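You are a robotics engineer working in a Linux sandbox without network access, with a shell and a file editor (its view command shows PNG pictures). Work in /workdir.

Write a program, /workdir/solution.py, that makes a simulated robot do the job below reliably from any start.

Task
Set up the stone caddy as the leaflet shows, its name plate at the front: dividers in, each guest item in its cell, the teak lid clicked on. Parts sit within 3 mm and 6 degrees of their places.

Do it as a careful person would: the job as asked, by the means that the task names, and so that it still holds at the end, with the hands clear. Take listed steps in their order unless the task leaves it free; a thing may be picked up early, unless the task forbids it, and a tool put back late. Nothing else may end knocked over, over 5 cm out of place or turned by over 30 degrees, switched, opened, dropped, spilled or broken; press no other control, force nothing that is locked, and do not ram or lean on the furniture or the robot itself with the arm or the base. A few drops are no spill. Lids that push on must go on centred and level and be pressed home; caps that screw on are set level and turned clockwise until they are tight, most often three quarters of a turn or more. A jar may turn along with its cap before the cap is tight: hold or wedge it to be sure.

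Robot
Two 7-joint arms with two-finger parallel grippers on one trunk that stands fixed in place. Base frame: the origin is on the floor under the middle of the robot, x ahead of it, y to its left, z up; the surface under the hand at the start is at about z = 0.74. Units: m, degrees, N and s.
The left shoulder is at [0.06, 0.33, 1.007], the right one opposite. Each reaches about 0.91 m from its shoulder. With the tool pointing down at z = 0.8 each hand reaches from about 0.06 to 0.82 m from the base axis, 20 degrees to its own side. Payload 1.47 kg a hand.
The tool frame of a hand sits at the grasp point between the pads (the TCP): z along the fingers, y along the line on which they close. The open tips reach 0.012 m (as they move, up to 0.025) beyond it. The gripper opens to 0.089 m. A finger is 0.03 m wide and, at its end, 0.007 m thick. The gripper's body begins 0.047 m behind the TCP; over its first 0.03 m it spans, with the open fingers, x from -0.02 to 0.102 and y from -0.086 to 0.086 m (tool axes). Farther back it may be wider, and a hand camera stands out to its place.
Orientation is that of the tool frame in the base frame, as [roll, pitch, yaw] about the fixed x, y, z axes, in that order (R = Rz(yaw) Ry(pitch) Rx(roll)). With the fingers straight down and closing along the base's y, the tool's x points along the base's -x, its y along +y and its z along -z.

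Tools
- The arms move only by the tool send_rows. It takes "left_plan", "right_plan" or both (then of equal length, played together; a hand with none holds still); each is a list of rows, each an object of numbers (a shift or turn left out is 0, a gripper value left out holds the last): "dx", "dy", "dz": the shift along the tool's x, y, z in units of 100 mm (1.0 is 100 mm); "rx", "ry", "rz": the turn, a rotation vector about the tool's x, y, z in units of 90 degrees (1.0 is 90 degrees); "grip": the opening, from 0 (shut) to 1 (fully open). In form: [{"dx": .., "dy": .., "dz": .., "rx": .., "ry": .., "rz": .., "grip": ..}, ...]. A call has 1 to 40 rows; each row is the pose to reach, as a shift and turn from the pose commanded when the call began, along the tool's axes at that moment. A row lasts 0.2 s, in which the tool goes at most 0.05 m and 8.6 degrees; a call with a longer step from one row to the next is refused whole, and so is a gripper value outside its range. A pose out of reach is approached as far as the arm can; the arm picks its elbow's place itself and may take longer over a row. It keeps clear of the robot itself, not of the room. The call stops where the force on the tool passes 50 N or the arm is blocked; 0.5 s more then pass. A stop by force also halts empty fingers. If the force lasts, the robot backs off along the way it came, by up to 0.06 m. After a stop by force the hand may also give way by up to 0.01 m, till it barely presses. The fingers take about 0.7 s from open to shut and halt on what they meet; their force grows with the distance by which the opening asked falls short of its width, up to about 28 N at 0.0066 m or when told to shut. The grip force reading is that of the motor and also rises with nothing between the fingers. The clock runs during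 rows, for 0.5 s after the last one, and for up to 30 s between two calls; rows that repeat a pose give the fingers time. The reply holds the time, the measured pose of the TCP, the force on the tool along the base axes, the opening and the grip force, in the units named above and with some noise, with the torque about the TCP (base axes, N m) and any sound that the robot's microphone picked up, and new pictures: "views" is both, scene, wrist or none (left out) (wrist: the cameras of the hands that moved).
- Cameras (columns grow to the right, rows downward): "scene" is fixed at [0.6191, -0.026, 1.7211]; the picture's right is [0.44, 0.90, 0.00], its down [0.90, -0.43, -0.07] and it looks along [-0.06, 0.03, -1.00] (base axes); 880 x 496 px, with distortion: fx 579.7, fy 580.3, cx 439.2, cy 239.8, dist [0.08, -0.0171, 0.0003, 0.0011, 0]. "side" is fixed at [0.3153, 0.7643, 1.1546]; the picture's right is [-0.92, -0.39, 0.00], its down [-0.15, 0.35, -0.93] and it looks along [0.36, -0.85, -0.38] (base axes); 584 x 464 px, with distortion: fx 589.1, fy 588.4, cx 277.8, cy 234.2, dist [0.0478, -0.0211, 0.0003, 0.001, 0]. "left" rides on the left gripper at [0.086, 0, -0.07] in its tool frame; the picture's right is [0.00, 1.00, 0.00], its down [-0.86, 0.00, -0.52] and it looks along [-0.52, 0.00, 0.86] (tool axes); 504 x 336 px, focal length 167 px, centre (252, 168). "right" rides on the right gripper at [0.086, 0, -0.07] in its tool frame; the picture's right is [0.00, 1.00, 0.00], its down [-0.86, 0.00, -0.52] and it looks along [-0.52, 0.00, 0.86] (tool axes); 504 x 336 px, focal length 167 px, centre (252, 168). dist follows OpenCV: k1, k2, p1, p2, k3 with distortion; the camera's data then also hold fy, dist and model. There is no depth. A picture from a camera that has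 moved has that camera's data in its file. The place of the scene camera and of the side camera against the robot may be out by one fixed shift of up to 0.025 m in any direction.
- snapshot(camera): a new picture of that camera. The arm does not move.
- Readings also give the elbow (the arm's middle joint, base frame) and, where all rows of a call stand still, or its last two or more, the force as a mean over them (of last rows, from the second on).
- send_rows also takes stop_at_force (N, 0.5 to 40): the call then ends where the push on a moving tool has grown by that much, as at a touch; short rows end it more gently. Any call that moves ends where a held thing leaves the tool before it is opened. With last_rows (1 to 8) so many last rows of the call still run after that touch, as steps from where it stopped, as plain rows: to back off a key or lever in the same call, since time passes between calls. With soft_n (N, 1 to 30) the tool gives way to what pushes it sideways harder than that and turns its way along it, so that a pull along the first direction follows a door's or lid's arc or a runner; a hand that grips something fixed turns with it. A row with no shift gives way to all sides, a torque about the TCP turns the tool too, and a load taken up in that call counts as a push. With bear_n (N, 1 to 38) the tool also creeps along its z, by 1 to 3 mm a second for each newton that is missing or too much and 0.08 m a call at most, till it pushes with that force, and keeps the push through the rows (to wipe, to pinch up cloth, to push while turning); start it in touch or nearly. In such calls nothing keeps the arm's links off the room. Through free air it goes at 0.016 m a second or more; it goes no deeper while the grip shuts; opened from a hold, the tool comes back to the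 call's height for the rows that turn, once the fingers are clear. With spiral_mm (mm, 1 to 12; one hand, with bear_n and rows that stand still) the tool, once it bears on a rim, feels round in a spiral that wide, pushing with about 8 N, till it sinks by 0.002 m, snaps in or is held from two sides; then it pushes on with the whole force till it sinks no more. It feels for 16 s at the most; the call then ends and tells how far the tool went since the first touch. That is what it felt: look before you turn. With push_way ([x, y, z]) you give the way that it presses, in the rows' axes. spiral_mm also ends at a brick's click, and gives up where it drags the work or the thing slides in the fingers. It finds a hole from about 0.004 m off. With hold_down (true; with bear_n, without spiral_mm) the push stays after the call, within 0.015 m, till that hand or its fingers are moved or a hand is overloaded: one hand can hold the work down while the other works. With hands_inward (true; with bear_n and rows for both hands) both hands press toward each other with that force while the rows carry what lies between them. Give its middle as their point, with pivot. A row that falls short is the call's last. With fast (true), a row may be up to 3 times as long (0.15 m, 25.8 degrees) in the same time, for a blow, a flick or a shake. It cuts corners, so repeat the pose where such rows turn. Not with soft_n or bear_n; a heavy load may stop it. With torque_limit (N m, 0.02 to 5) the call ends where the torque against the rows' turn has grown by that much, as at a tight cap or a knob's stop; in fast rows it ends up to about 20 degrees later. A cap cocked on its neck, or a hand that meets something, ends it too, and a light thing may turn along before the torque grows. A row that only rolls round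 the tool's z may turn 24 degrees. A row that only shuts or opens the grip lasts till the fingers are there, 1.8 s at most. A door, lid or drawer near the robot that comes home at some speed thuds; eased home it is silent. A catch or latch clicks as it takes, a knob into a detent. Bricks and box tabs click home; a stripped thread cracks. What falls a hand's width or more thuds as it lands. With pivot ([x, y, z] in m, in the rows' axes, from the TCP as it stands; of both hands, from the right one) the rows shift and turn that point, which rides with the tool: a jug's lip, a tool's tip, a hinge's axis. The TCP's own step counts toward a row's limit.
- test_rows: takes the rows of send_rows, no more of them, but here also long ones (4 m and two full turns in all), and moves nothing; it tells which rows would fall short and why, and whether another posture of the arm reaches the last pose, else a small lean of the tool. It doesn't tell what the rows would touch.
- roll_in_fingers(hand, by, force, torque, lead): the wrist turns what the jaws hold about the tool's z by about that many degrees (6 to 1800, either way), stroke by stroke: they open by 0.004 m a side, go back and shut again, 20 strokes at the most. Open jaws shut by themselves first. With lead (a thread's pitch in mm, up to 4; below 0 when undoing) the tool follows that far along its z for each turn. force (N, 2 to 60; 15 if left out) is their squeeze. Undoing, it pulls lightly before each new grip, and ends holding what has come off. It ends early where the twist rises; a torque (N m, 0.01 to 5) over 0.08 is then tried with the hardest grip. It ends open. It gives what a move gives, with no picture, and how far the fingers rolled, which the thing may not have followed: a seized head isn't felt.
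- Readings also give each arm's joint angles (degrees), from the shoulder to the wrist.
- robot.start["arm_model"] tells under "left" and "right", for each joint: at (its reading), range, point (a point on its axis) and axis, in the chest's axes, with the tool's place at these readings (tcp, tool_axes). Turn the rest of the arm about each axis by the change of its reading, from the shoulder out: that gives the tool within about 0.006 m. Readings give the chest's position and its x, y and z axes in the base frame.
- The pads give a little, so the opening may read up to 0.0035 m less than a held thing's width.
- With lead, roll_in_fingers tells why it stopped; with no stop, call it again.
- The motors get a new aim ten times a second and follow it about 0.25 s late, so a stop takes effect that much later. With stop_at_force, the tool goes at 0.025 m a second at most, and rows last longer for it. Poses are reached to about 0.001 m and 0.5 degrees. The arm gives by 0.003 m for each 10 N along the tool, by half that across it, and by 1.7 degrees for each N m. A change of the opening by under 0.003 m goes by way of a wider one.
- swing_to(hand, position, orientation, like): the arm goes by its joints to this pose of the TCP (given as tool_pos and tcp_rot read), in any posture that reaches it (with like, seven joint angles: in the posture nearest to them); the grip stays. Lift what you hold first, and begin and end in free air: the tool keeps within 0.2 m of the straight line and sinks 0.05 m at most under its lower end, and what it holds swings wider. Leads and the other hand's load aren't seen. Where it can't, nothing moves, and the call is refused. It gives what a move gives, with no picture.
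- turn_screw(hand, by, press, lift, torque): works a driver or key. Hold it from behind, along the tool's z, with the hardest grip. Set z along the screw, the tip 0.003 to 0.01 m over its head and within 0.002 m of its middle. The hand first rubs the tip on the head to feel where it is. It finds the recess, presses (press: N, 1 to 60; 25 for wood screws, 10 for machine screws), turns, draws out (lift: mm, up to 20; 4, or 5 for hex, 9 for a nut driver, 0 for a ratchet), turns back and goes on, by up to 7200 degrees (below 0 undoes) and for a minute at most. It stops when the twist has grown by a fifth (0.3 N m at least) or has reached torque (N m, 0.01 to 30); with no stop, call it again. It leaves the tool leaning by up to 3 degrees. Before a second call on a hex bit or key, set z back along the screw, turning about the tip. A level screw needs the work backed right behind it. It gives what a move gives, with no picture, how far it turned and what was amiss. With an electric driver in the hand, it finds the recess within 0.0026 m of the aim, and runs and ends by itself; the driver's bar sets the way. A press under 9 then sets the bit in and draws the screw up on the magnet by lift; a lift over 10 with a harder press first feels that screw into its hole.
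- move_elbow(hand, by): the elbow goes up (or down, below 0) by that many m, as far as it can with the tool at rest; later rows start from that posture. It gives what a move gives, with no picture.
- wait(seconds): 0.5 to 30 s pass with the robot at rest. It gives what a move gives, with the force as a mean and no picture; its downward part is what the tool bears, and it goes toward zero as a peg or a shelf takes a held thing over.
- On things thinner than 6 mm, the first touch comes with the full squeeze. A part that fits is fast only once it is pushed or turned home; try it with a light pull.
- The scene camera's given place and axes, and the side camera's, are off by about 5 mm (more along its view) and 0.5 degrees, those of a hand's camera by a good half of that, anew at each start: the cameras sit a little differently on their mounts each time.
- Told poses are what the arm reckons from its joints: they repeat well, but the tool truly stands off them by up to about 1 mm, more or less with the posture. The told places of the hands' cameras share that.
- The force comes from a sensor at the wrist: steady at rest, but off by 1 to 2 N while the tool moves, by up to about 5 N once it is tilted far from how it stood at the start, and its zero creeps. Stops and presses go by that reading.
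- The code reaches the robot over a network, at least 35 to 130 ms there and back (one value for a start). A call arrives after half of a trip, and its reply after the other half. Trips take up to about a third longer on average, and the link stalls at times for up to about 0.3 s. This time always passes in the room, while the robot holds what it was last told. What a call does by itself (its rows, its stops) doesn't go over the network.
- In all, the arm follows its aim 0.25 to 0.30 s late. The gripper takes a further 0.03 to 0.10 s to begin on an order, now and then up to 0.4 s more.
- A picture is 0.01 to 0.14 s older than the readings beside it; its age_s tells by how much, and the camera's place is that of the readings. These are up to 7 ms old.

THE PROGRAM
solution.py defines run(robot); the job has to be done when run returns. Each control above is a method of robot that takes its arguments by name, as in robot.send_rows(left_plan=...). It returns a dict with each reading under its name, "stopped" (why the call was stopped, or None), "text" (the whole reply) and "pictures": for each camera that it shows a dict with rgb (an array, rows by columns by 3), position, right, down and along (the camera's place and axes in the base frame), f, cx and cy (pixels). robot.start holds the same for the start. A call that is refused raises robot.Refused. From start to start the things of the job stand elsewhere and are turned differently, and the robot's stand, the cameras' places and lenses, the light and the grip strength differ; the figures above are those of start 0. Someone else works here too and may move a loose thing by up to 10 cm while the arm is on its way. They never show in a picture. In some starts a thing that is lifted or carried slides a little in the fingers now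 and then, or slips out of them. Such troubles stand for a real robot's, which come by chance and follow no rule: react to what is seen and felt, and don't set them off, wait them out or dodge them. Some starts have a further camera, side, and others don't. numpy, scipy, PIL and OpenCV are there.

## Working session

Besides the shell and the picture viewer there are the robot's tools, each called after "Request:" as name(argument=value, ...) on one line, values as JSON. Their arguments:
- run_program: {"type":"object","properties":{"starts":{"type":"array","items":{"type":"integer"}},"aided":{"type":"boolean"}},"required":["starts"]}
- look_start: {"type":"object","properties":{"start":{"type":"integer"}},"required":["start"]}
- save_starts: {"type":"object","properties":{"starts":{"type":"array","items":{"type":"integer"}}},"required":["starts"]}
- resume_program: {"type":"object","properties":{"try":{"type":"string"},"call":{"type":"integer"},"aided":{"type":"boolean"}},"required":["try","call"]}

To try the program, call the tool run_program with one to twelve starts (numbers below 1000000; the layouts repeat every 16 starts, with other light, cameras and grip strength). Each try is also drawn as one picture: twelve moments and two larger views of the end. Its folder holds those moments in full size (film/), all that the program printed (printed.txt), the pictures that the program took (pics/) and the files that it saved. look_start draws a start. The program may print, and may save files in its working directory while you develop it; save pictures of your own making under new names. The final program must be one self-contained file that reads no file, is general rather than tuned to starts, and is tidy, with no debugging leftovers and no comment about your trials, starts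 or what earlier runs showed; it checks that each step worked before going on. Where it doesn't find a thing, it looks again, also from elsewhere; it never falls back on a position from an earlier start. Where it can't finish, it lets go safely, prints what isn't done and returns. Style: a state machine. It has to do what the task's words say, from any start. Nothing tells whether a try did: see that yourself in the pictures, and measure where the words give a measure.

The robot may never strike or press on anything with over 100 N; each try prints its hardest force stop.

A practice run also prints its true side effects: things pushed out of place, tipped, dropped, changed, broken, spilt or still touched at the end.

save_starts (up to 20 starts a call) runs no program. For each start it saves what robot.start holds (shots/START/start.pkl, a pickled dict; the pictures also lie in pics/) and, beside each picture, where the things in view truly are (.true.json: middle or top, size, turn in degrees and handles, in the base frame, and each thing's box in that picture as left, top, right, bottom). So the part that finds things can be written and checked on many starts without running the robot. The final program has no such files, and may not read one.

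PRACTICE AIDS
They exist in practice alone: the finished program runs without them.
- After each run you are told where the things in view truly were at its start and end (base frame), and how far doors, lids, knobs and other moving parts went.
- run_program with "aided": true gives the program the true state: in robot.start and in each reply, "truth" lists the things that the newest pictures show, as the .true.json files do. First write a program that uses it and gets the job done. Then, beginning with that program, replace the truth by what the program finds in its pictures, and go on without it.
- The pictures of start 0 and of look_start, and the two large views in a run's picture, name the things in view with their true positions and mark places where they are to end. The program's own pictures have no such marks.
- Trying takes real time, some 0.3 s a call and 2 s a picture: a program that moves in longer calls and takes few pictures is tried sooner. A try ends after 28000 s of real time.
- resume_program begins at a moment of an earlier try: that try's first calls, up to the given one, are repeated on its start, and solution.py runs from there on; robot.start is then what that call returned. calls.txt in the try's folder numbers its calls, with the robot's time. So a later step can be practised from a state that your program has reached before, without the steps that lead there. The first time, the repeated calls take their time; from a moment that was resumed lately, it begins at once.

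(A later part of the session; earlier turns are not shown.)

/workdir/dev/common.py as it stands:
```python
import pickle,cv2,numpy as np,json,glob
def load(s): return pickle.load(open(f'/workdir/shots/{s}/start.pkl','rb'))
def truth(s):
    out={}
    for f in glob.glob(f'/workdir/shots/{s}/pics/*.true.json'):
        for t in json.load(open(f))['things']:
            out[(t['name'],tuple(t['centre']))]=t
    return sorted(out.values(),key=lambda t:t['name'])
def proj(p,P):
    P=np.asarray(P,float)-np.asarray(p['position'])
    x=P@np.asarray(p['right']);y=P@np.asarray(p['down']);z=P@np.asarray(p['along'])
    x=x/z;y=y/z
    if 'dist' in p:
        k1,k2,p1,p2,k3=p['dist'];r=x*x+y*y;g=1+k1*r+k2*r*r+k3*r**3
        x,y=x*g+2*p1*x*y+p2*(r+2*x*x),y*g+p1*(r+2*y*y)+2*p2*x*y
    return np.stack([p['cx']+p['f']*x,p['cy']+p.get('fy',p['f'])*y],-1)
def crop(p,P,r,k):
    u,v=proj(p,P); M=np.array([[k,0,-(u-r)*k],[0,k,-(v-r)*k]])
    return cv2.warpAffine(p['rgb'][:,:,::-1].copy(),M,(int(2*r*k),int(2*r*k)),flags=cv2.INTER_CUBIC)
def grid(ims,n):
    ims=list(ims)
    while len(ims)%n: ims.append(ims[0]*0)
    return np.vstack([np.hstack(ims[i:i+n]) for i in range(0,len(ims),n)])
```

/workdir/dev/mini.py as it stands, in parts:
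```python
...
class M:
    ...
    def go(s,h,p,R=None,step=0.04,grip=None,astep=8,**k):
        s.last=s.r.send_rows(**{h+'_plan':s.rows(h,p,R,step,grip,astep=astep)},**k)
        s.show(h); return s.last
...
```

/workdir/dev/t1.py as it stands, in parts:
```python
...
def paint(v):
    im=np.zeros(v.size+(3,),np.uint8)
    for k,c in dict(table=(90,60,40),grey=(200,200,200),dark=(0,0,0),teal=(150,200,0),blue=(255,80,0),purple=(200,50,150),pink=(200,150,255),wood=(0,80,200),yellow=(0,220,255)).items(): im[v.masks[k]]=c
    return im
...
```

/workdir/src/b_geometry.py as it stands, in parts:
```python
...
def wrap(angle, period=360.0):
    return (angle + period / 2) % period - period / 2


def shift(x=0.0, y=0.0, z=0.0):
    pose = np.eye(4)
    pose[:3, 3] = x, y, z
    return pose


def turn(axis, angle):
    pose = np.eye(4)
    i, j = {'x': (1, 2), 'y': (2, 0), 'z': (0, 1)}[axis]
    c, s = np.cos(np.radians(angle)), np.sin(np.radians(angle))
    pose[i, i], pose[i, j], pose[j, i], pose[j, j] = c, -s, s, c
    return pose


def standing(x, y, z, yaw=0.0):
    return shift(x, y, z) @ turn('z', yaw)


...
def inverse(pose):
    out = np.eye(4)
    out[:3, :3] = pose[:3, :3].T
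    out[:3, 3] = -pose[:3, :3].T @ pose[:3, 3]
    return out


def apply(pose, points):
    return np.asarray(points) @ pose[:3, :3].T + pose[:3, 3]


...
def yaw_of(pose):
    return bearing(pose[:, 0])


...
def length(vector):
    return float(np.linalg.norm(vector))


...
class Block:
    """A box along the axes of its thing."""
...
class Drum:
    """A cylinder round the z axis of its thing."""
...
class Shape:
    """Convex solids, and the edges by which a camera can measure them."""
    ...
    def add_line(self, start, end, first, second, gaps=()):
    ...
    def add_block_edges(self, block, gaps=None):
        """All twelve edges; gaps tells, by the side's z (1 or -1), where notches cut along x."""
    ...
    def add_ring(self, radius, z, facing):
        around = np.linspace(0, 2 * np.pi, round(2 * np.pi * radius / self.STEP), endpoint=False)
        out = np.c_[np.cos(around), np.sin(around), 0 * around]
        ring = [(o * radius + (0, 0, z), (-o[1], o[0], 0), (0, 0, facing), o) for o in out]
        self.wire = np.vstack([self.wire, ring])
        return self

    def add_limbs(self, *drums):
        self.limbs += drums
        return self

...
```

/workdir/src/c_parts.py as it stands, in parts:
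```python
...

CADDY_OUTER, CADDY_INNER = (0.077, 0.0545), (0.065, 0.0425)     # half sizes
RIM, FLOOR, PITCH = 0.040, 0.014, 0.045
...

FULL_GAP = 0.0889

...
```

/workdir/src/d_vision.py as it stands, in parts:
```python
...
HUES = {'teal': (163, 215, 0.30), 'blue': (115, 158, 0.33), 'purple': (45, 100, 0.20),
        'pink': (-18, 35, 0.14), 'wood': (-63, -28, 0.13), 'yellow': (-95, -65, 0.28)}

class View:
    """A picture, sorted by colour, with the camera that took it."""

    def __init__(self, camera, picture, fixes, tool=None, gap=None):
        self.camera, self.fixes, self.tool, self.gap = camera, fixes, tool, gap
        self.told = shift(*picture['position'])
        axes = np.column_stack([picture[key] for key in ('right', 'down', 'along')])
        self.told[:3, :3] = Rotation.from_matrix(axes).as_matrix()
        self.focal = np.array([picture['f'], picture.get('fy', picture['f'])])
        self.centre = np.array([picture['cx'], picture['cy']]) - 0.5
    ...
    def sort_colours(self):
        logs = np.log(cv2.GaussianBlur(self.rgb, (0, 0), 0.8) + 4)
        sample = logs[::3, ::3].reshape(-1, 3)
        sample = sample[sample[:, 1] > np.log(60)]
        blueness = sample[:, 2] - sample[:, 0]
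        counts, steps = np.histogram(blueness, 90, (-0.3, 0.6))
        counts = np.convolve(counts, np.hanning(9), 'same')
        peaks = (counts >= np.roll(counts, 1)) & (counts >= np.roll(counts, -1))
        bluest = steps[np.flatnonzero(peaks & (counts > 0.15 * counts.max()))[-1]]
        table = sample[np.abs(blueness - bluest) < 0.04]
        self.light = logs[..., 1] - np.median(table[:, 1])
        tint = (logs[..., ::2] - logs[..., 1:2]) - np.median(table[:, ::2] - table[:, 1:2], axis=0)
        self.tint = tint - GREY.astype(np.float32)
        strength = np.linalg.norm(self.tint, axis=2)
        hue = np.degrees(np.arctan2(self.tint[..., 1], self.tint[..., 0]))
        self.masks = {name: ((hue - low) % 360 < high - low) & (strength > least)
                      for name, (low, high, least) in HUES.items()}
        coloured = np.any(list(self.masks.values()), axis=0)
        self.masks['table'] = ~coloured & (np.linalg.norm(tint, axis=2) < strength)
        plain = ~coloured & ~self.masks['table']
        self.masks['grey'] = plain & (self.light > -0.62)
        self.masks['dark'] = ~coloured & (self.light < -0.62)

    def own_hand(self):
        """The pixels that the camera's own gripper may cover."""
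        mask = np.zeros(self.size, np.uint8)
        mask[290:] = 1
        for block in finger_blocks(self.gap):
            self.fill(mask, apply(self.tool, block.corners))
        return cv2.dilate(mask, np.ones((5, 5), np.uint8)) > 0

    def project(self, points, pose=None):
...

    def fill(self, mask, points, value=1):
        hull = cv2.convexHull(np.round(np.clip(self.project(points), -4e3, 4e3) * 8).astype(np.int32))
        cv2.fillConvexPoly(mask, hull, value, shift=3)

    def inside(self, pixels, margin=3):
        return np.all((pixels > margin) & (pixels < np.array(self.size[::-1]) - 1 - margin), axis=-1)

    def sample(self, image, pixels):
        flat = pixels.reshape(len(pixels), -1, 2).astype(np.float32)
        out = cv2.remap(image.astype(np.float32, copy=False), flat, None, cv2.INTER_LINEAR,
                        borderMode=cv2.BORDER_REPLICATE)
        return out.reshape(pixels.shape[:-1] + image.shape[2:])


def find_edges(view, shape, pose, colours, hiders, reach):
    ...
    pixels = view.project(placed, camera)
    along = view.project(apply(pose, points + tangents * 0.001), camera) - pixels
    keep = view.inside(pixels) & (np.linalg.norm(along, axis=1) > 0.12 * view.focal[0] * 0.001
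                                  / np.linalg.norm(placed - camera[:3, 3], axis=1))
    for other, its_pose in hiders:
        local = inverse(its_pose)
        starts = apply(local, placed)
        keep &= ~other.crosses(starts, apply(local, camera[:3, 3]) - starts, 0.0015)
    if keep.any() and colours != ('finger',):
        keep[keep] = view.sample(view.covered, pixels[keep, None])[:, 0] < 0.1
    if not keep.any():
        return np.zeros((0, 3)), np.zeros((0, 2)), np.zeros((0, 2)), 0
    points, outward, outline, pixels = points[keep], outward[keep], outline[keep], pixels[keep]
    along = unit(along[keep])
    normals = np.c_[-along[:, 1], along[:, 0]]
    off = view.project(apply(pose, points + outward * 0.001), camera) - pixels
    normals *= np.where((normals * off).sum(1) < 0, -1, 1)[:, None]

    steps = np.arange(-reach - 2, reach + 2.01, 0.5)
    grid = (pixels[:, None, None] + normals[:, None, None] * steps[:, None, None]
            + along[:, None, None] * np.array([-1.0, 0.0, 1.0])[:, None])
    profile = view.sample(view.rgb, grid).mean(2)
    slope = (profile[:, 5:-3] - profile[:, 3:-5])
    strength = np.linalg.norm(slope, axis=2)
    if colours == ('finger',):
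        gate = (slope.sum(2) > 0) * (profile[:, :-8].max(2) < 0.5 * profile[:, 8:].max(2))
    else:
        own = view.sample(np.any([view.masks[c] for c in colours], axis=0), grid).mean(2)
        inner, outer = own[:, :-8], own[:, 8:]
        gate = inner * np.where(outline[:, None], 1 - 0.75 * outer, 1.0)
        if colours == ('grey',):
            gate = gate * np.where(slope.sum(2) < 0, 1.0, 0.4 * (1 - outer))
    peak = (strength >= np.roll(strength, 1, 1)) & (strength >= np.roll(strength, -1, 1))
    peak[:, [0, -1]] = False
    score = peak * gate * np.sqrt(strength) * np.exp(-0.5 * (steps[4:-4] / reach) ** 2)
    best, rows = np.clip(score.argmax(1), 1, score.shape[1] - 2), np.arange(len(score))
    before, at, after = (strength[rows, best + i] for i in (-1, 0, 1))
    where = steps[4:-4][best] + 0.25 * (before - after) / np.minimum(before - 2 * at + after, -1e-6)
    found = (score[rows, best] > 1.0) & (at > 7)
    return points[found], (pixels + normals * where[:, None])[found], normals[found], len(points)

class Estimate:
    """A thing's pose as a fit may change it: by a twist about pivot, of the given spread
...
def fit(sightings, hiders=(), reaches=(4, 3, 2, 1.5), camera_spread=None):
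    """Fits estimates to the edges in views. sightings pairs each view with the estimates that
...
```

View /workdir/dev/out/a.png

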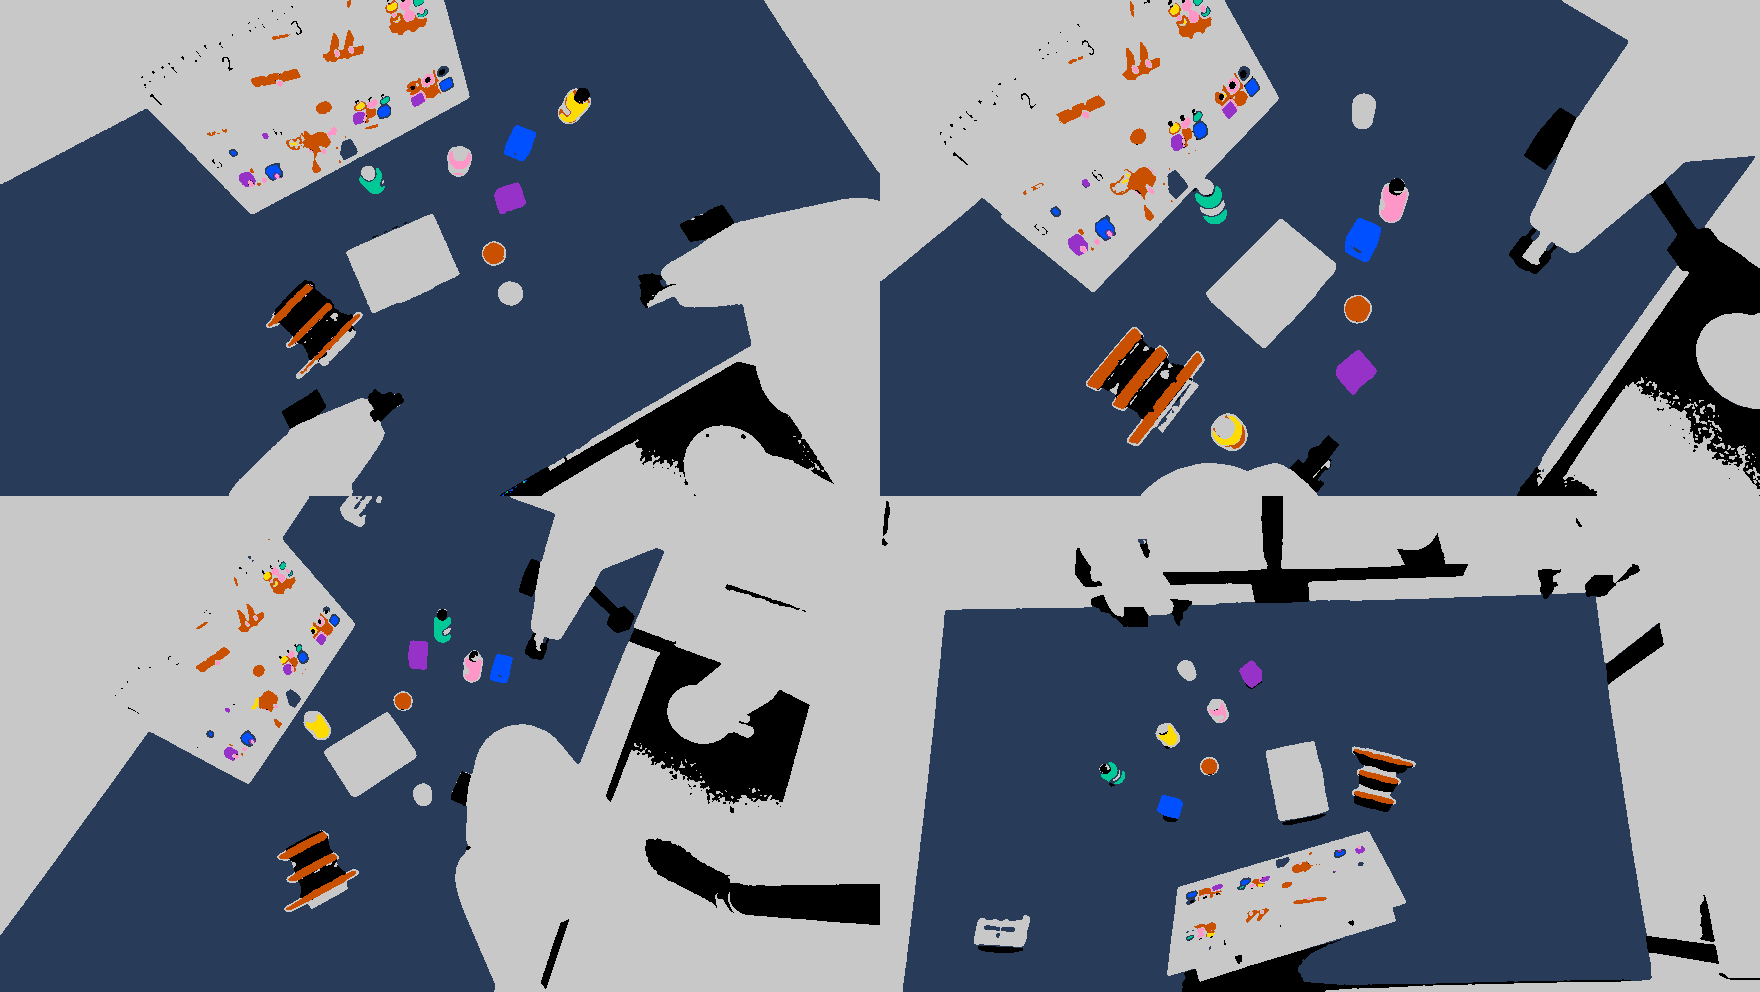

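```bash
cd /workdir/src; python3 - <<'E'
s=open('c_parts.py').read()
a=s.index("CADDY_OUTER, CADDY_INNER"); b=s.index("FULL_GAP =")
s=s[:a]+'''TABLE = 0.74
RIM, FLOOR, PITCH = 0.040, 0.014, 0.045     # the caddy's rim, its floor and its cells' spacing
CADDY_HALF, WALL = np.array([0.077, 0.0545]), 0.012
STAND_FLOOR = 0.006


def caddy_shape():
    """The name plate is on the side toward -y."""
    (a, b), (c, d) = CADDY_HALF, CADDY_HALF - WALL
    shape = Shape(Block((-a, a), (-b, b), (0, FLOOR)),
                  *(Block((-a, a), (s * d, s * b), (0, RIM)) for s in (-1, 1)),
                  *(Block((s * c, s * a), (-b, b), (0, RIM)) for s in (-1, 1)))
    up = (0, 0, 1)
    for s in (-1, 1):
        shape.add_line((-a, s * b, RIM), (a, s * b, RIM), up, (0, s, 0))
        shape.add_line((s * a, -b, RIM), (s * a, b, RIM), up, (s, 0, 0))
        shape.add_line((-c, s * d, RIM), (c, s * d, RIM), up, (0, -s, 0), (-PITCH / 2, PITCH / 2))
        shape.add_line((s * c, -d, RIM), (s * c, d, RIM), up, (-s, 0, 0), (0,))
    return shape


def leaflet_shape():
    """The board, in a frame that leans with it: x along its foot, z up its face."""
    shape = Shape(Block((-0.21, 0.21), (0, 0.005), (0, 0.32)))
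    shape.add_line((-0.21, 0, 0), (0.21, 0, 0), (0, -1, 0), (0, 0, -1))
    for s in (-1, 1):
        shape.add_line((s * 0.21, 0, 0), (s * 0.21, 0, 0.2), (0, -1, 0), (s, 0, 0))
    return shape


def stand_shape():
    rails = [Block((-0.035, 0.035), (y + s * 0.003, y + s * 0.007), (0, 0.017))
             for y in (-PITCH, 0, PITCH) for s in (-1, 1)]
    return Shape(Block((-0.04, 0.04), (-0.065, 0.065), (0, STAND_FLOOR)), *rails)


def divider_shape(size, notches):
    block = Block((-size / 2, size / 2), (-0.0025, 0.0025), (0, 0.040))
    return Shape(block).add_block_edges(block, notches)


def carton_shape():
    block = Block((-0.0185, 0.0185), (-0.0185, 0.0185), (0, 0.058))
    return Shape(block).add_block_edges(block)


def bottle_shape():
    body, cap = Drum(0.018, 0, 0.068), Drum(0.012, 0.079, 0.092)
    shape = Shape(body, Drum(0.014, 0.068, 0.075), Drum(0.010, 0.075, 0.079), cap)
    shape.add_ring(0.0175, 0, -1).add_ring(0.012, 0.079, -1).add_ring(0.012, 0.092, 1)
    return shape.add_limbs(body, cap)


def jar_shape():
    body = Drum(0.018, 0, 0.0465)
    shape = Shape(body, Drum(0.014, 0.0465, 0.0535)).add_ring(0.0175, 0, -1)
    return shape.add_ring(0.018, 0.0465, 1).add_ring(0.0135, 0.0535, 1).add_limbs(body)


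def lid_shape():
    drum = Drum(0.018, 0, 0.014)
    return Shape(drum).add_ring(0.0178, 0, -1).add_ring(0.0178, 0.014, 1).add_limbs(drum)


class Thing:
    """Something on the table.

    colours: its main colour, then others that it shows. rests: the ways it can lie on the
    table, by name, each as its pose over a spot and the turn after which it looks the same
    (0 if round). home: its place in the caddy. width, depth: how wide it is where the fingers
    take it from above, and how far below its top their tips go.
    """

    def __init__(self, name, shape, colours, rests, home=None, width=0.0, depth=0.0):
        self.name, self.shape, self.colours, self.rests = name, shape, colours, rests
        self.home, self.width, self.depth = home, width, depth
        self.top, self.period = shape.high[2], rests['upright'][1]
        self.pose, self.rest, self.placed = None, 'upright', False

    @property
    def middle(self):
        return apply(self.pose, self.shape.middle)


def fallen(shape, period):
    """The rest of a thing that lies on its side."""
    return shift(0, shape.high[2] / 2, shape.high[1]) @ turn('x', 90), period


def make_parts():
    """The parts in the leaflet's order. The back row is toward +y."""
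    def divider(name, size, notches, x, yaw):
        shape = divider_shape(size, notches)
        rests = {'upright': (shift(z=STAND_FLOOR), 180), 'fallen': fallen(shape, 180)}
        return Thing(name, shape, ('wood',), rests, standing(x, 0, FLOOR, yaw), 0.005, 0.017)

    def item(name, shape, colours, period, column, row, width, depth):
        rests = {'upright': (np.eye(4), period), 'fallen': fallen(shape, 180 if period else 360)}
        home = shift(column * PITCH, row * PITCH / 2, FLOOR)
        return Thing(name, shape, colours, rests, home, width, depth)

    def bottle(name, colour, column):
        return item(name, bottle_shape(), (colour, 'grey', 'dark'), 0, column, 1, 0.024, 0.013)

    return [divider('long divider', 0.137, {1: (-PITCH / 2, PITCH / 2)}, 0, 0),
            divider('first short divider', 0.092, {-1: (0,)}, -PITCH / 2, 90),
            divider('second short divider', 0.092, {-1: (0,)}, PITCH / 2, 90),
            bottle('shampoo', 'yellow', -1),
            bottle('body lotion', 'pink', 0),
            bottle('shower gel', 'teal', 1),
            item('bath salts', carton_shape(), ('purple',), 90, -1, -1, 0.037, 0.014),
            item('shower cap', carton_shape(), ('blue',), 90, 1, -1, 0.037, 0.014),
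            item('cotton jar', jar_shape(), ('grey',), 0, 0, -1, 0.028, 0.0065),
            Thing('teak lid', lid_shape(), ('wood',), {'upright': (np.eye(4), 0)},
                  shift(0, -PITCH / 2, FLOOR + 0.0465), 0.036, 0.007)]


'''+s[b:]
open('c_parts.py','w').write(s)

s=open('d_vision.py').read()
s=s.replace("""        self.masks['table'] = ~coloured""","""        self.faint = {name: ((hue - low + 12) % 360 < high - low + 24) & (strength > 0.4 * least)
                      for name, (low, high, least) in HUES.items() if name != 'blue'}
        self.masks['table'] = ~coloured""")
s=s.replace("""    if keep.any() and colours != ('finger',):
""","""    if keep.any():
""")
a=s.index("    if colours == ('finger',):"); b=s.index("    peak = (strength")
s=s[:a]+"""    own = np.any([view.faint.get(c, view.masks[c]) for c in colours], axis=0)
    own = view.sample(own, grid).mean(2)
    inner, outer = own[:, :-8], own[:, 8:]
    gate = inner * np.where(outline[:, None], 1 - 0.75 * outer, 1.0)
    if colours == ('grey',):
        gate = gate * np.where(slope.sum(2) < 0, 1.0, 0.4 * (1 - outer))
"""+s[b:]
s=s.replace('''    def fill(self, mask, points, value=1):
        hull = cv2.convexHull(np.round(np.clip(self.project(points), -4e3, 4e3) * 8).astype(np.int32))
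        cv2.fillConvexPoly(mask, hull, value, shift=3)
''','''    def silhouette(self, shape, pose, grow=0):
        """The pixels that the shape covers: a mask, and the window of the picture it fills."""
        pixels = self.project(apply(pose, shape.corners))
        low = np.clip(pixels.min(0) - grow - 1, 0, np.array(self.size[::-1]) - 1).astype(int)
        high = np.clip(pixels.max(0) + grow + 2, low + 1, self.size[::-1]).astype(int)
        mask = np.zeros((high - low)[::-1], np.uint8)
        for part in np.split(pixels - low, np.cumsum([len(s.corners) for s in shape.solids])[:-1]):
            paint(mask, part)
        if grow:
            mask = cv2.dilate(mask, disc(grow))
        return mask > 0, np.s_[low[1]:high[1], low[0]:high[0]]
''')
s=s.replace("self.fill(mask, apply(self.tool, block.corners))","paint(mask, self.project(apply(self.tool, block.corners)))")
s=s.replace("cv2.dilate(mask, np.ones((5, 5), np.uint8)) > 0","cv2.dilate(mask, disc(2)) > 0")
s=s.replace('''class View:
''','''def paint(mask, pixels):
    hull = cv2.convexHull(np.round(np.clip(pixels, -4e3, 4e3) * 8).astype(np.int32))
    cv2.fillConvexPoly(mask, hull, 1, shift=3)


def disc(radius):
    return cv2.getStructuringElement(cv2.MORPH_ELLIPSE, (2 * radius + 1, 2 * radius + 1))


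class View:
''')
open('d_vision.py','w').write(s)
E
cat > e_search.py <<'E'

CELL = 0.003
GROUND = np.stack(np.meshgrid(np.arange(0.15, 1.15, CELL), np.arange(-0.7, 0.7, CELL),
                              indexing='ij'), axis=-1)


def seen_from_above(view, image, z):
    """The image, laid onto the level z as a map over GROUND; 0 outside the picture."""
    points = np.dstack([GROUND, np.full(GROUND.shape[:2], z)])
    pixels = view.project(points)
    ahead = apply(inverse(view.pose), points)[..., 2] > 0.02
    return view.sample(image, pixels) * (view.inside(pixels, 0) & ahead)


class Search:
    """Looks for one thing in one view by its colours; others are things whose place is known."""

    def __init__(self, view, thing, others):
        self.view, self.thing = view, thing
        self.own = view.masks[thing.colours[0]] & ~view.covered
        if thing.name == 'leaflet':
            self.own = ~view.masks['table'] & ~view.covered
        self.weights = np.where(self.own, 1.0, -1.0).astype(np.float32)
        for colour in thing.colours[1:]:
            self.weights[view.masks[colour]] = 0.25
        self.blind = view.covered.copy()
        for other in others:
            mask, window = view.silhouette(other.shape, other.pose, 2)
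            alike = other.name == 'leaflet' or thing.colours[0] in other.colours
            self.blind[window] |= mask & (alike | ~self.own[window])
        self.own &= ~self.blind
        self.weights[self.blind] = 0

    def overlap(self, pose):
        mask, window = self.view.silhouette(self.thing.shape, pose)
        return float(self.weights[window][mask].sum())

    def merit(self, pose):
        """Near 1 where the thing's colours fill its outline and don't spill over it."""
        wide, window = self.view.silhouette(self.thing.shape, pose, 5)
        mask = cv2.erode(wide.astype(np.uint8), disc(5)) > 0
        ring = wide & ~(cv2.dilate(mask.astype(np.uint8), disc(1)) > 0) & ~self.blind[window]
        shown = mask & ~self.blind[window]
        if shown.sum() < max(15, 0.25 * mask.sum()):
            return 0.0
        own = self.own[window]
        filled = (self.weights[window][shown] > 0).mean() * min(1, 4 * own[shown].mean())
        return float(filled - (own[ring].mean() if ring.any() else 0))

    def climb(self, pose, turns, stride=0.008, moves=None):
        """The pose nearby that covers the thing's colours best."""
        best = self.overlap(pose)
        while stride > 0.0007:
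            middle = shift(*apply(pose, self.thing.shape.middle))
            angle = np.degrees(stride / length(self.thing.shape.high - self.thing.shape.middle))
            steps = moves(stride) if moves else (
                [shift(stride), shift(0, stride)]
                + [middle @ turn('z', angle) @ inverse(middle)] * bool(turns))
            trials = [step @ pose for step in steps] + [inverse(step) @ pose for step in steps]
            scores = [self.overlap(trial) for trial in trials]
            if max(scores) > best:
                best, pose = max(scores), trials[int(np.argmax(scores))]
            else:
                stride /= 2
        return pose

    def stencil(self, pose):
        """A filter for the map: the thing's footprint, less a ring round it."""
        shape = self.thing.shape
        corners = apply(pose, shape.corners)[:, :2]
        if self.thing.name == 'leaflet':
            corners = apply(pose, shape.corners * (1, 1, 0.2))[:, :2]
        half = int(np.abs(corners).max() / CELL) + 7
        mask = np.zeros((2 * half + 1,) * 2, np.uint8)
        paint(mask, corners[:, ::-1] / CELL + half)
        ring = cv2.dilate(mask, disc(6)) - cv2.dilate(mask, disc(1))
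        if self.thing.name == 'leaflet':
            behind = np.zeros_like(mask)
            paint(behind, apply(pose, shape.corners * (1, 1, 0.4))[:, 1::-1] / CELL + half)
            ring[behind > 0] = 0
        return (mask / mask.sum() - ring / ring.sum()).astype(np.float32)

    def anywhere(self, rests, near=None, within=np.inf, level=TABLE):
        """The best of the places where the thing may be: its merit, its pose and its rest."""
        found = []
        for rest in rests:
            lie, period = self.thing.rests[rest]
            heights = apply(lie, self.thing.shape.corners)[:, 2]
            z = level + (0.02 if self.thing.name == 'leaflet' else 0.6 * heights.max())
            chart = seen_from_above(self.view, self.own, z)
            allowed = np.ones(chart.shape, bool) if near is None else (
                np.linalg.norm(GROUND - near[:2], axis=-1) < within)
            size = np.ptp(apply(lie, self.thing.shape.corners)[:, :2], axis=0).max()
            yaws = np.arange(0, max(period, 1), 10 if size > 0.09 else 22.5)
            if self.thing.name == 'leaflet':
                yaws = np.arange(-140, -39, 4)
            replies = np.array([cv2.filter2D(chart, -1, self.stencil(turn('z', yaw) @ lie))
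                                for yaw in yaws])
            strongest = replies.max(0) * allowed
            for _ in range(3):
                cell = np.unravel_index(strongest.argmax(), strongest.shape)
                if strongest[cell] < 0.12:
                    break
                strongest[np.linalg.norm(GROUND - GROUND[cell], axis=-1) < 0.03] = 0
                yaw = yaws[replies[(slice(None), *cell)].argmax()]
                for flip in (0, 180) if period == 360 and self.thing.name != 'leaflet' else (0,):
                    pose = self.climb(standing(*GROUND[cell], level, yaw + flip) @ lie, period)
                    found.append((self.merit(pose) + 0.1 * (rest == 'upright'), pose, rest))
        return max(found, key=lambda entry: entry[0], default=(0.0, None, None))


def measure(view, thing, pose, others, reaches=(3, 2, 1.5)):
    """Fits a thing that rests on a level to its edges in the view."""
    turns = 4 * bool(thing.rests[thing.rest][1])
    estimate = Estimate(thing.shape, thing.colours, pose, (0.004, 0.004, 0.0003, 0, 0, turns))
    fit([(view, [estimate])], [(other.shape, other.pose) for other in others], reaches)
    return estimate

E
cd ../dev; cat > t2.py <<'E'
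from lib import *
import time,sys
NM={'shampoo':'guest shampoo bottle','body lotion':'guest body lotion bottle','shower gel':'guest shower gel bottle','bath salts':'bath salts box','shower cap':'shower cap box','cotton jar':'cotton jar','teak lid':'teak lid','long divider':'long divider','first short divider':'short divider','second short divider':'short divider','caddy':'stone caddy'}
ims=[]
for s in range(16):
    t0=time.time()
    d=load(s);T=truth(s); v=View('scene',d['pictures']['scene'],{'scene':np.zeros(6)})
    leaf=Thing('leaflet',leaflet_shape(),('grey',),{'upright':(turn('x',-35),360)})
    cad=Thing('caddy',caddy_shape(),('grey',),{'upright':(np.eye(4),180)})
    known=[];out=[];off=0
    im=v.rgb[:,:,::-1].astype(np.uint8).copy()
    for th in [leaf,cad]+make_parts():
        m,pose,rest=Search(v,th,known).anywhere(th.rests)
        if pose is None: out.append(th.name[:5]+' NONE'); continue
        th.pose,th.rest=pose,rest
        e=measure(v,th,pose,known); th.pose=e.pose
        if m>0.5: known.append(th)
        mask,win=v.silhouette(th.shape,th.pose); full=np.zeros(v.size,np.uint8); full[win]=mask
        cv2.drawContours(im,cv2.findContours(full,0,1)[0],-1,(0,255,0) if m>.5 else (0,0,255),1)
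        if th is leaf: out.append('leaf %.2f %.2f %s %d'%(m,e.share,np.round(th.pose[:2,3],2),yaw_of(th.pose))); continue
        if th is cad:
            t=[t for t in T if t['name']=='stone caddy'][0]; c=Estimate(cad.shape,cad.colours,standing(*t['centre'][:2],TABLE,t['yaw']),np.zeros(6))
            off=th.middle-t['centre']; v.fixes['scene'][:3]=-v.told[:3,:3].T@off
            fit([(v,[c])],camera_spread=(.02,.02,.015,.5,.5,.5)); th.pose=c.pose
            leaf.pose=Search(v,leaf,[]).climb(leaf.pose,1)
            out.append('cad %.2f %.2f %s'%(m,e.share,np.round(off[:2]*1000))); continue
        t=min([t for t in T if t['name']==NM[th.name]],key=lambda t:length(th.middle-t['centre']))
        out.append('%s%s %.2f/%.1f %.0f%s'%(th.name[:3],'!' if rest!='upright' else '',m,e.share,length(th.middle-t['centre'])*1000,' %.0fd'%wrap(yaw_of(th.pose)-t['yaw'],th.period) if th.period else ''))
    print(s,'%.1fs'%(time.time()-t0),' | '.join(out)); ims.append(im)
cv2.imwrite('out/a.png',grid([ims[i] for i in (2,6,8,15)],2))
E
python3 t2.py
```

```text
0 7.4s leaf 0.88 0.25 [0.72 0.16] -92 | cad 1.07 0.58 [-7.  8.] | lon 0.77/0.7 4 0d | fir 0.93/0.9 1 0d | sec 0.92/0.9 2 1d | sha 1.07/0.9 1 | bod 1.08/1.0 1 | sho 0.73/0.7 1 | bat 1.03/0.9 1 1d | sho 1.07/1.0 1 0d | cot 1.07/0.9 1 | tea 0.91/0.9 1
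1 9.5s leaf 0.31 0.17 [ 0.82 -0.06] -110 | cad 1.09 0.90 [-6. -8.] | lon 0.94/1.0 0 -0d | fir 1.00/0.8 1 -0d | sec 0.98/0.9 1 -0d | sha 1.03/1.0 2 | bod 1.07/1.0 2 | sho 0.81/0.9 2 | bat 0.58/0.2 3 -7d | sho 0.98/0.9 1 1d | cot! 0.62/0.3 313 | tea 0.94/1.0 2
2 7.5s leaf 0.67 0.70 [0.83 0.03] -91 | cad 1.08 1.00 [-1.  4.] | lon 0.73/0.6 2 -1d | fir 0.94/0.8 1 -1d | sec 0.93/0.8 2 -1d | sha 0.94/0.9 2 | bod 1.09/0.9 1 | sho 0.99/0.9 2 | bat 1.03/0.8 0 -1d | sho 0.94/1.0 1 -1d | cot 1.07/0.8 1 | tea 0.96/1.0 0
3 6.5s leaf 0.64 0.64 [ 0.8  -0.06] -91 | cad 1.04 0.67 [-1.  5.] | lon 0.81/0.9 4 -0d | fir 0.97/0.9 2 -0d | sec 0.92/0.8 0 0d | sha 0.97/1.0 2 | bod 1.07/0.9 2 | sho 0.89/0.8 1 | bat 1.03/0.7 1 -0d | sho 1.06/1.0 2 -0d | cot 1.06/1.0 1 | tea 0.97/0.9 1
4 8.4s leaf 0.70 0.78 [0.81 0.12] -86 | cad 1.06 0.99 [-4. -4.] | lon 0.83/0.8 1 0d | fir 0.96/0.9 2 0d | sec 0.95/0.9 1 0d | sha 0.99/1.0 1 | bod 1.08/0.9 2 | sho 0.96/0.8 3 | bat 1.01/0.8 1 0d | sho 1.02/1.0 0 0d | cot 1.02/0.9 1 | tea 0.97/1.0 1
5 8.6s leaf 0.60 0.73 [0.86 0.1 ] -92 | cad 1.08 0.55 [ 5. 17.] | lon 0.76/0.7 12 1d | fir 0.94/0.8 4 1d | sec 0.91/0.9 1 1d | sha 1.08/1.0 1 | bod 1.06/0.9 2 | sho 0.81/0.2 22 | bat 0.97/0.7 1 -1d | sho 1.04/0.9 2 -2d | cot 0.98/0.9 1 | tea 0.93/1.0 1
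6 14.3s leaf 0.51 0.69 [ 0.82 -0.01] -87 | cad 1.08 0.71 [-2.  1.] | lon 0.92/0.8 2 0d | fir 0.99/0.8 2 0d | sec 0.92/0.8 2 0d | sha 0.97/0.9 1 | bod 1.05/1.0 1 | sho 0.94/0.9 2 | bat 1.04/0.7 1 1d | sho 1.05/0.9 1 0d | cot 1.04/0.7 2 | tea 0.96/1.0 1
7 13.0s leaf 0.10 0.05 [1.1  0.04] -97 | cad 1.10 0.82 [5. 3.] | lon 0.83/0.7 5 -0d | fir 0.99/0.8 1 -0d | sec 0.98/0.8 0 -0d | sha 1.06/0.9 1 | bod 1.04/1.0 2 | sho 0.68/0.7 2 | bat 0.93/0.5 3 9d | sho 1.04/1.0 2 0d | cot 1.02/0.8 1 | tea 0.88/1.0 2
8 9.2s leaf 0.63 0.13 [ 0.43 -0.76] -113 | cad 1.08 0.90 [5. 5.] | lon 0.89/0.8 1 0d | fir 1.01/0.8 1 1d | sec 0.84/0.4 464 -45d | sha 0.94/1.0 1 | bod 1.08/0.9 1 | sho 0.99/0.9 2 | bat 1.05/1.0 1 -1d | sho 0.98/0.9 0 -0d | cot 1.06/0.8 2 | tea 0.99/1.0 1
9 13.5s leaf 0.29 0.10 [0.92 0.16] -98 | cad 1.07 1.00 [  5. -12.] | lon 0.87/0.9 1 1d | fir 0.98/0.8 2 1d | sec 0.95/0.7 2 1d | sha 0.99/0.9 2 | bod 0.96/1.0 3 | sho 0.90/0.9 2 | bat 1.05/1.0 3 0d | sho 1.02/0.9 1 -0d | cot 1.04/0.8 4 | tea 0.97/1.0 1
10 14.6s leaf 0.60 0.67 [0.87 0.07] -94 | cad 1.09 0.99 [-1. -8.] | lon 0.78/1.0 2 -1d | fir 0.97/0.9 2 -1d | sec 0.96/1.0 2 -0d | sha 0.89/0.9 1 | bod 1.07/0.9 4 | sho 0.84/0.8 2 | bat 1.03/0.9 2 -0d | sho 0.98/1.0 2 -1d | cot 1.06/0.8 1 | tea 1.07/0.0 278
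11 17.6s leaf 0.18 0.18 [1.   0.13] -71 | cad 1.09 0.78 [-2. 11.] | lon 0.79/0.8 1 -0d | fir 0.96/0.8 1 -0d | sec 0.83/0.8 1 -0d | sha 0.81/0.9 1 | bod 1.08/0.9 1 | sho 0.78/0.7 2 | bat 0.98/0.9 1 -1d | sho 0.93/0.9 1 -2d | cot 1.06/0.9 1 | tea 0.93/1.0 1
12 12.5s leaf 0.10 0.00 [1.14 0.15] -74 | cad 1.07 0.52 [-3.  7.] | lon 0.74/0.6 9 0d | fir 0.93/0.8 1 0d | sec 0.90/0.9 1 1d | sha 1.00/0.9 1 | bod 1.10/1.0 1 | sho 0.94/0.8 3 | bat 1.01/0.9 1 0d | sho 1.01/0.9 1 1d | cot 1.05/0.7 2 | tea 0.86/0.9 2
13 11.3s leaf 0.90 0.73 [0.83 0.19] -97 | cad 1.10 0.89 [6. 8.] | lon 0.81/0.8 1 -0d | fir 0.97/0.9 4 -0d | sec 0.97/0.9 4 -0d | sha 1.06/1.0 1 | bod 1.07/1.0 2 | sho 0.90/0.8 2 | bat 1.03/0.9 1 -0d | sho 1.03/0.9 2 -1d | cot 0.96/0.9 2 | tea 0.95/1.0 2
14 12.4s leaf 0.14 0.10 [1.02 0.05] -109 | cad 1.09 0.97 [-9.  5.] | lon 0.96/0.8 2 -0d | fir 1.02/0.9 2 -0d | sec 1.01/0.9 2 -0d | sha 1.09/1.0 2 | bod 1.08/1.0 2 | sho 0.95/0.8 2 | bat 1.05/0.8 1 1d | sho 1.00/1.0 2 0d | cot 1.06/0.8 1 | tea 0.97/0.5 291
15 14.3s leaf 0.90 0.24 [ 0.82 -0.03] -73 | cad 1.09 0.93 [ 1. -8.] | lon 0.71/0.9 1 -0d | fir 0.89/1.0 1 -0d | sec 0.89/0.9 0 -0d | sha 1.04/1.0 2 | bod 1.06/1.0 2 | sho 0.81/0.9 3 | bat 0.99/1.0 2 0d | sho 1.01/1.0 3 -1d | cot 0.98/0.9 3 | tea 0.88/0.9 2
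```

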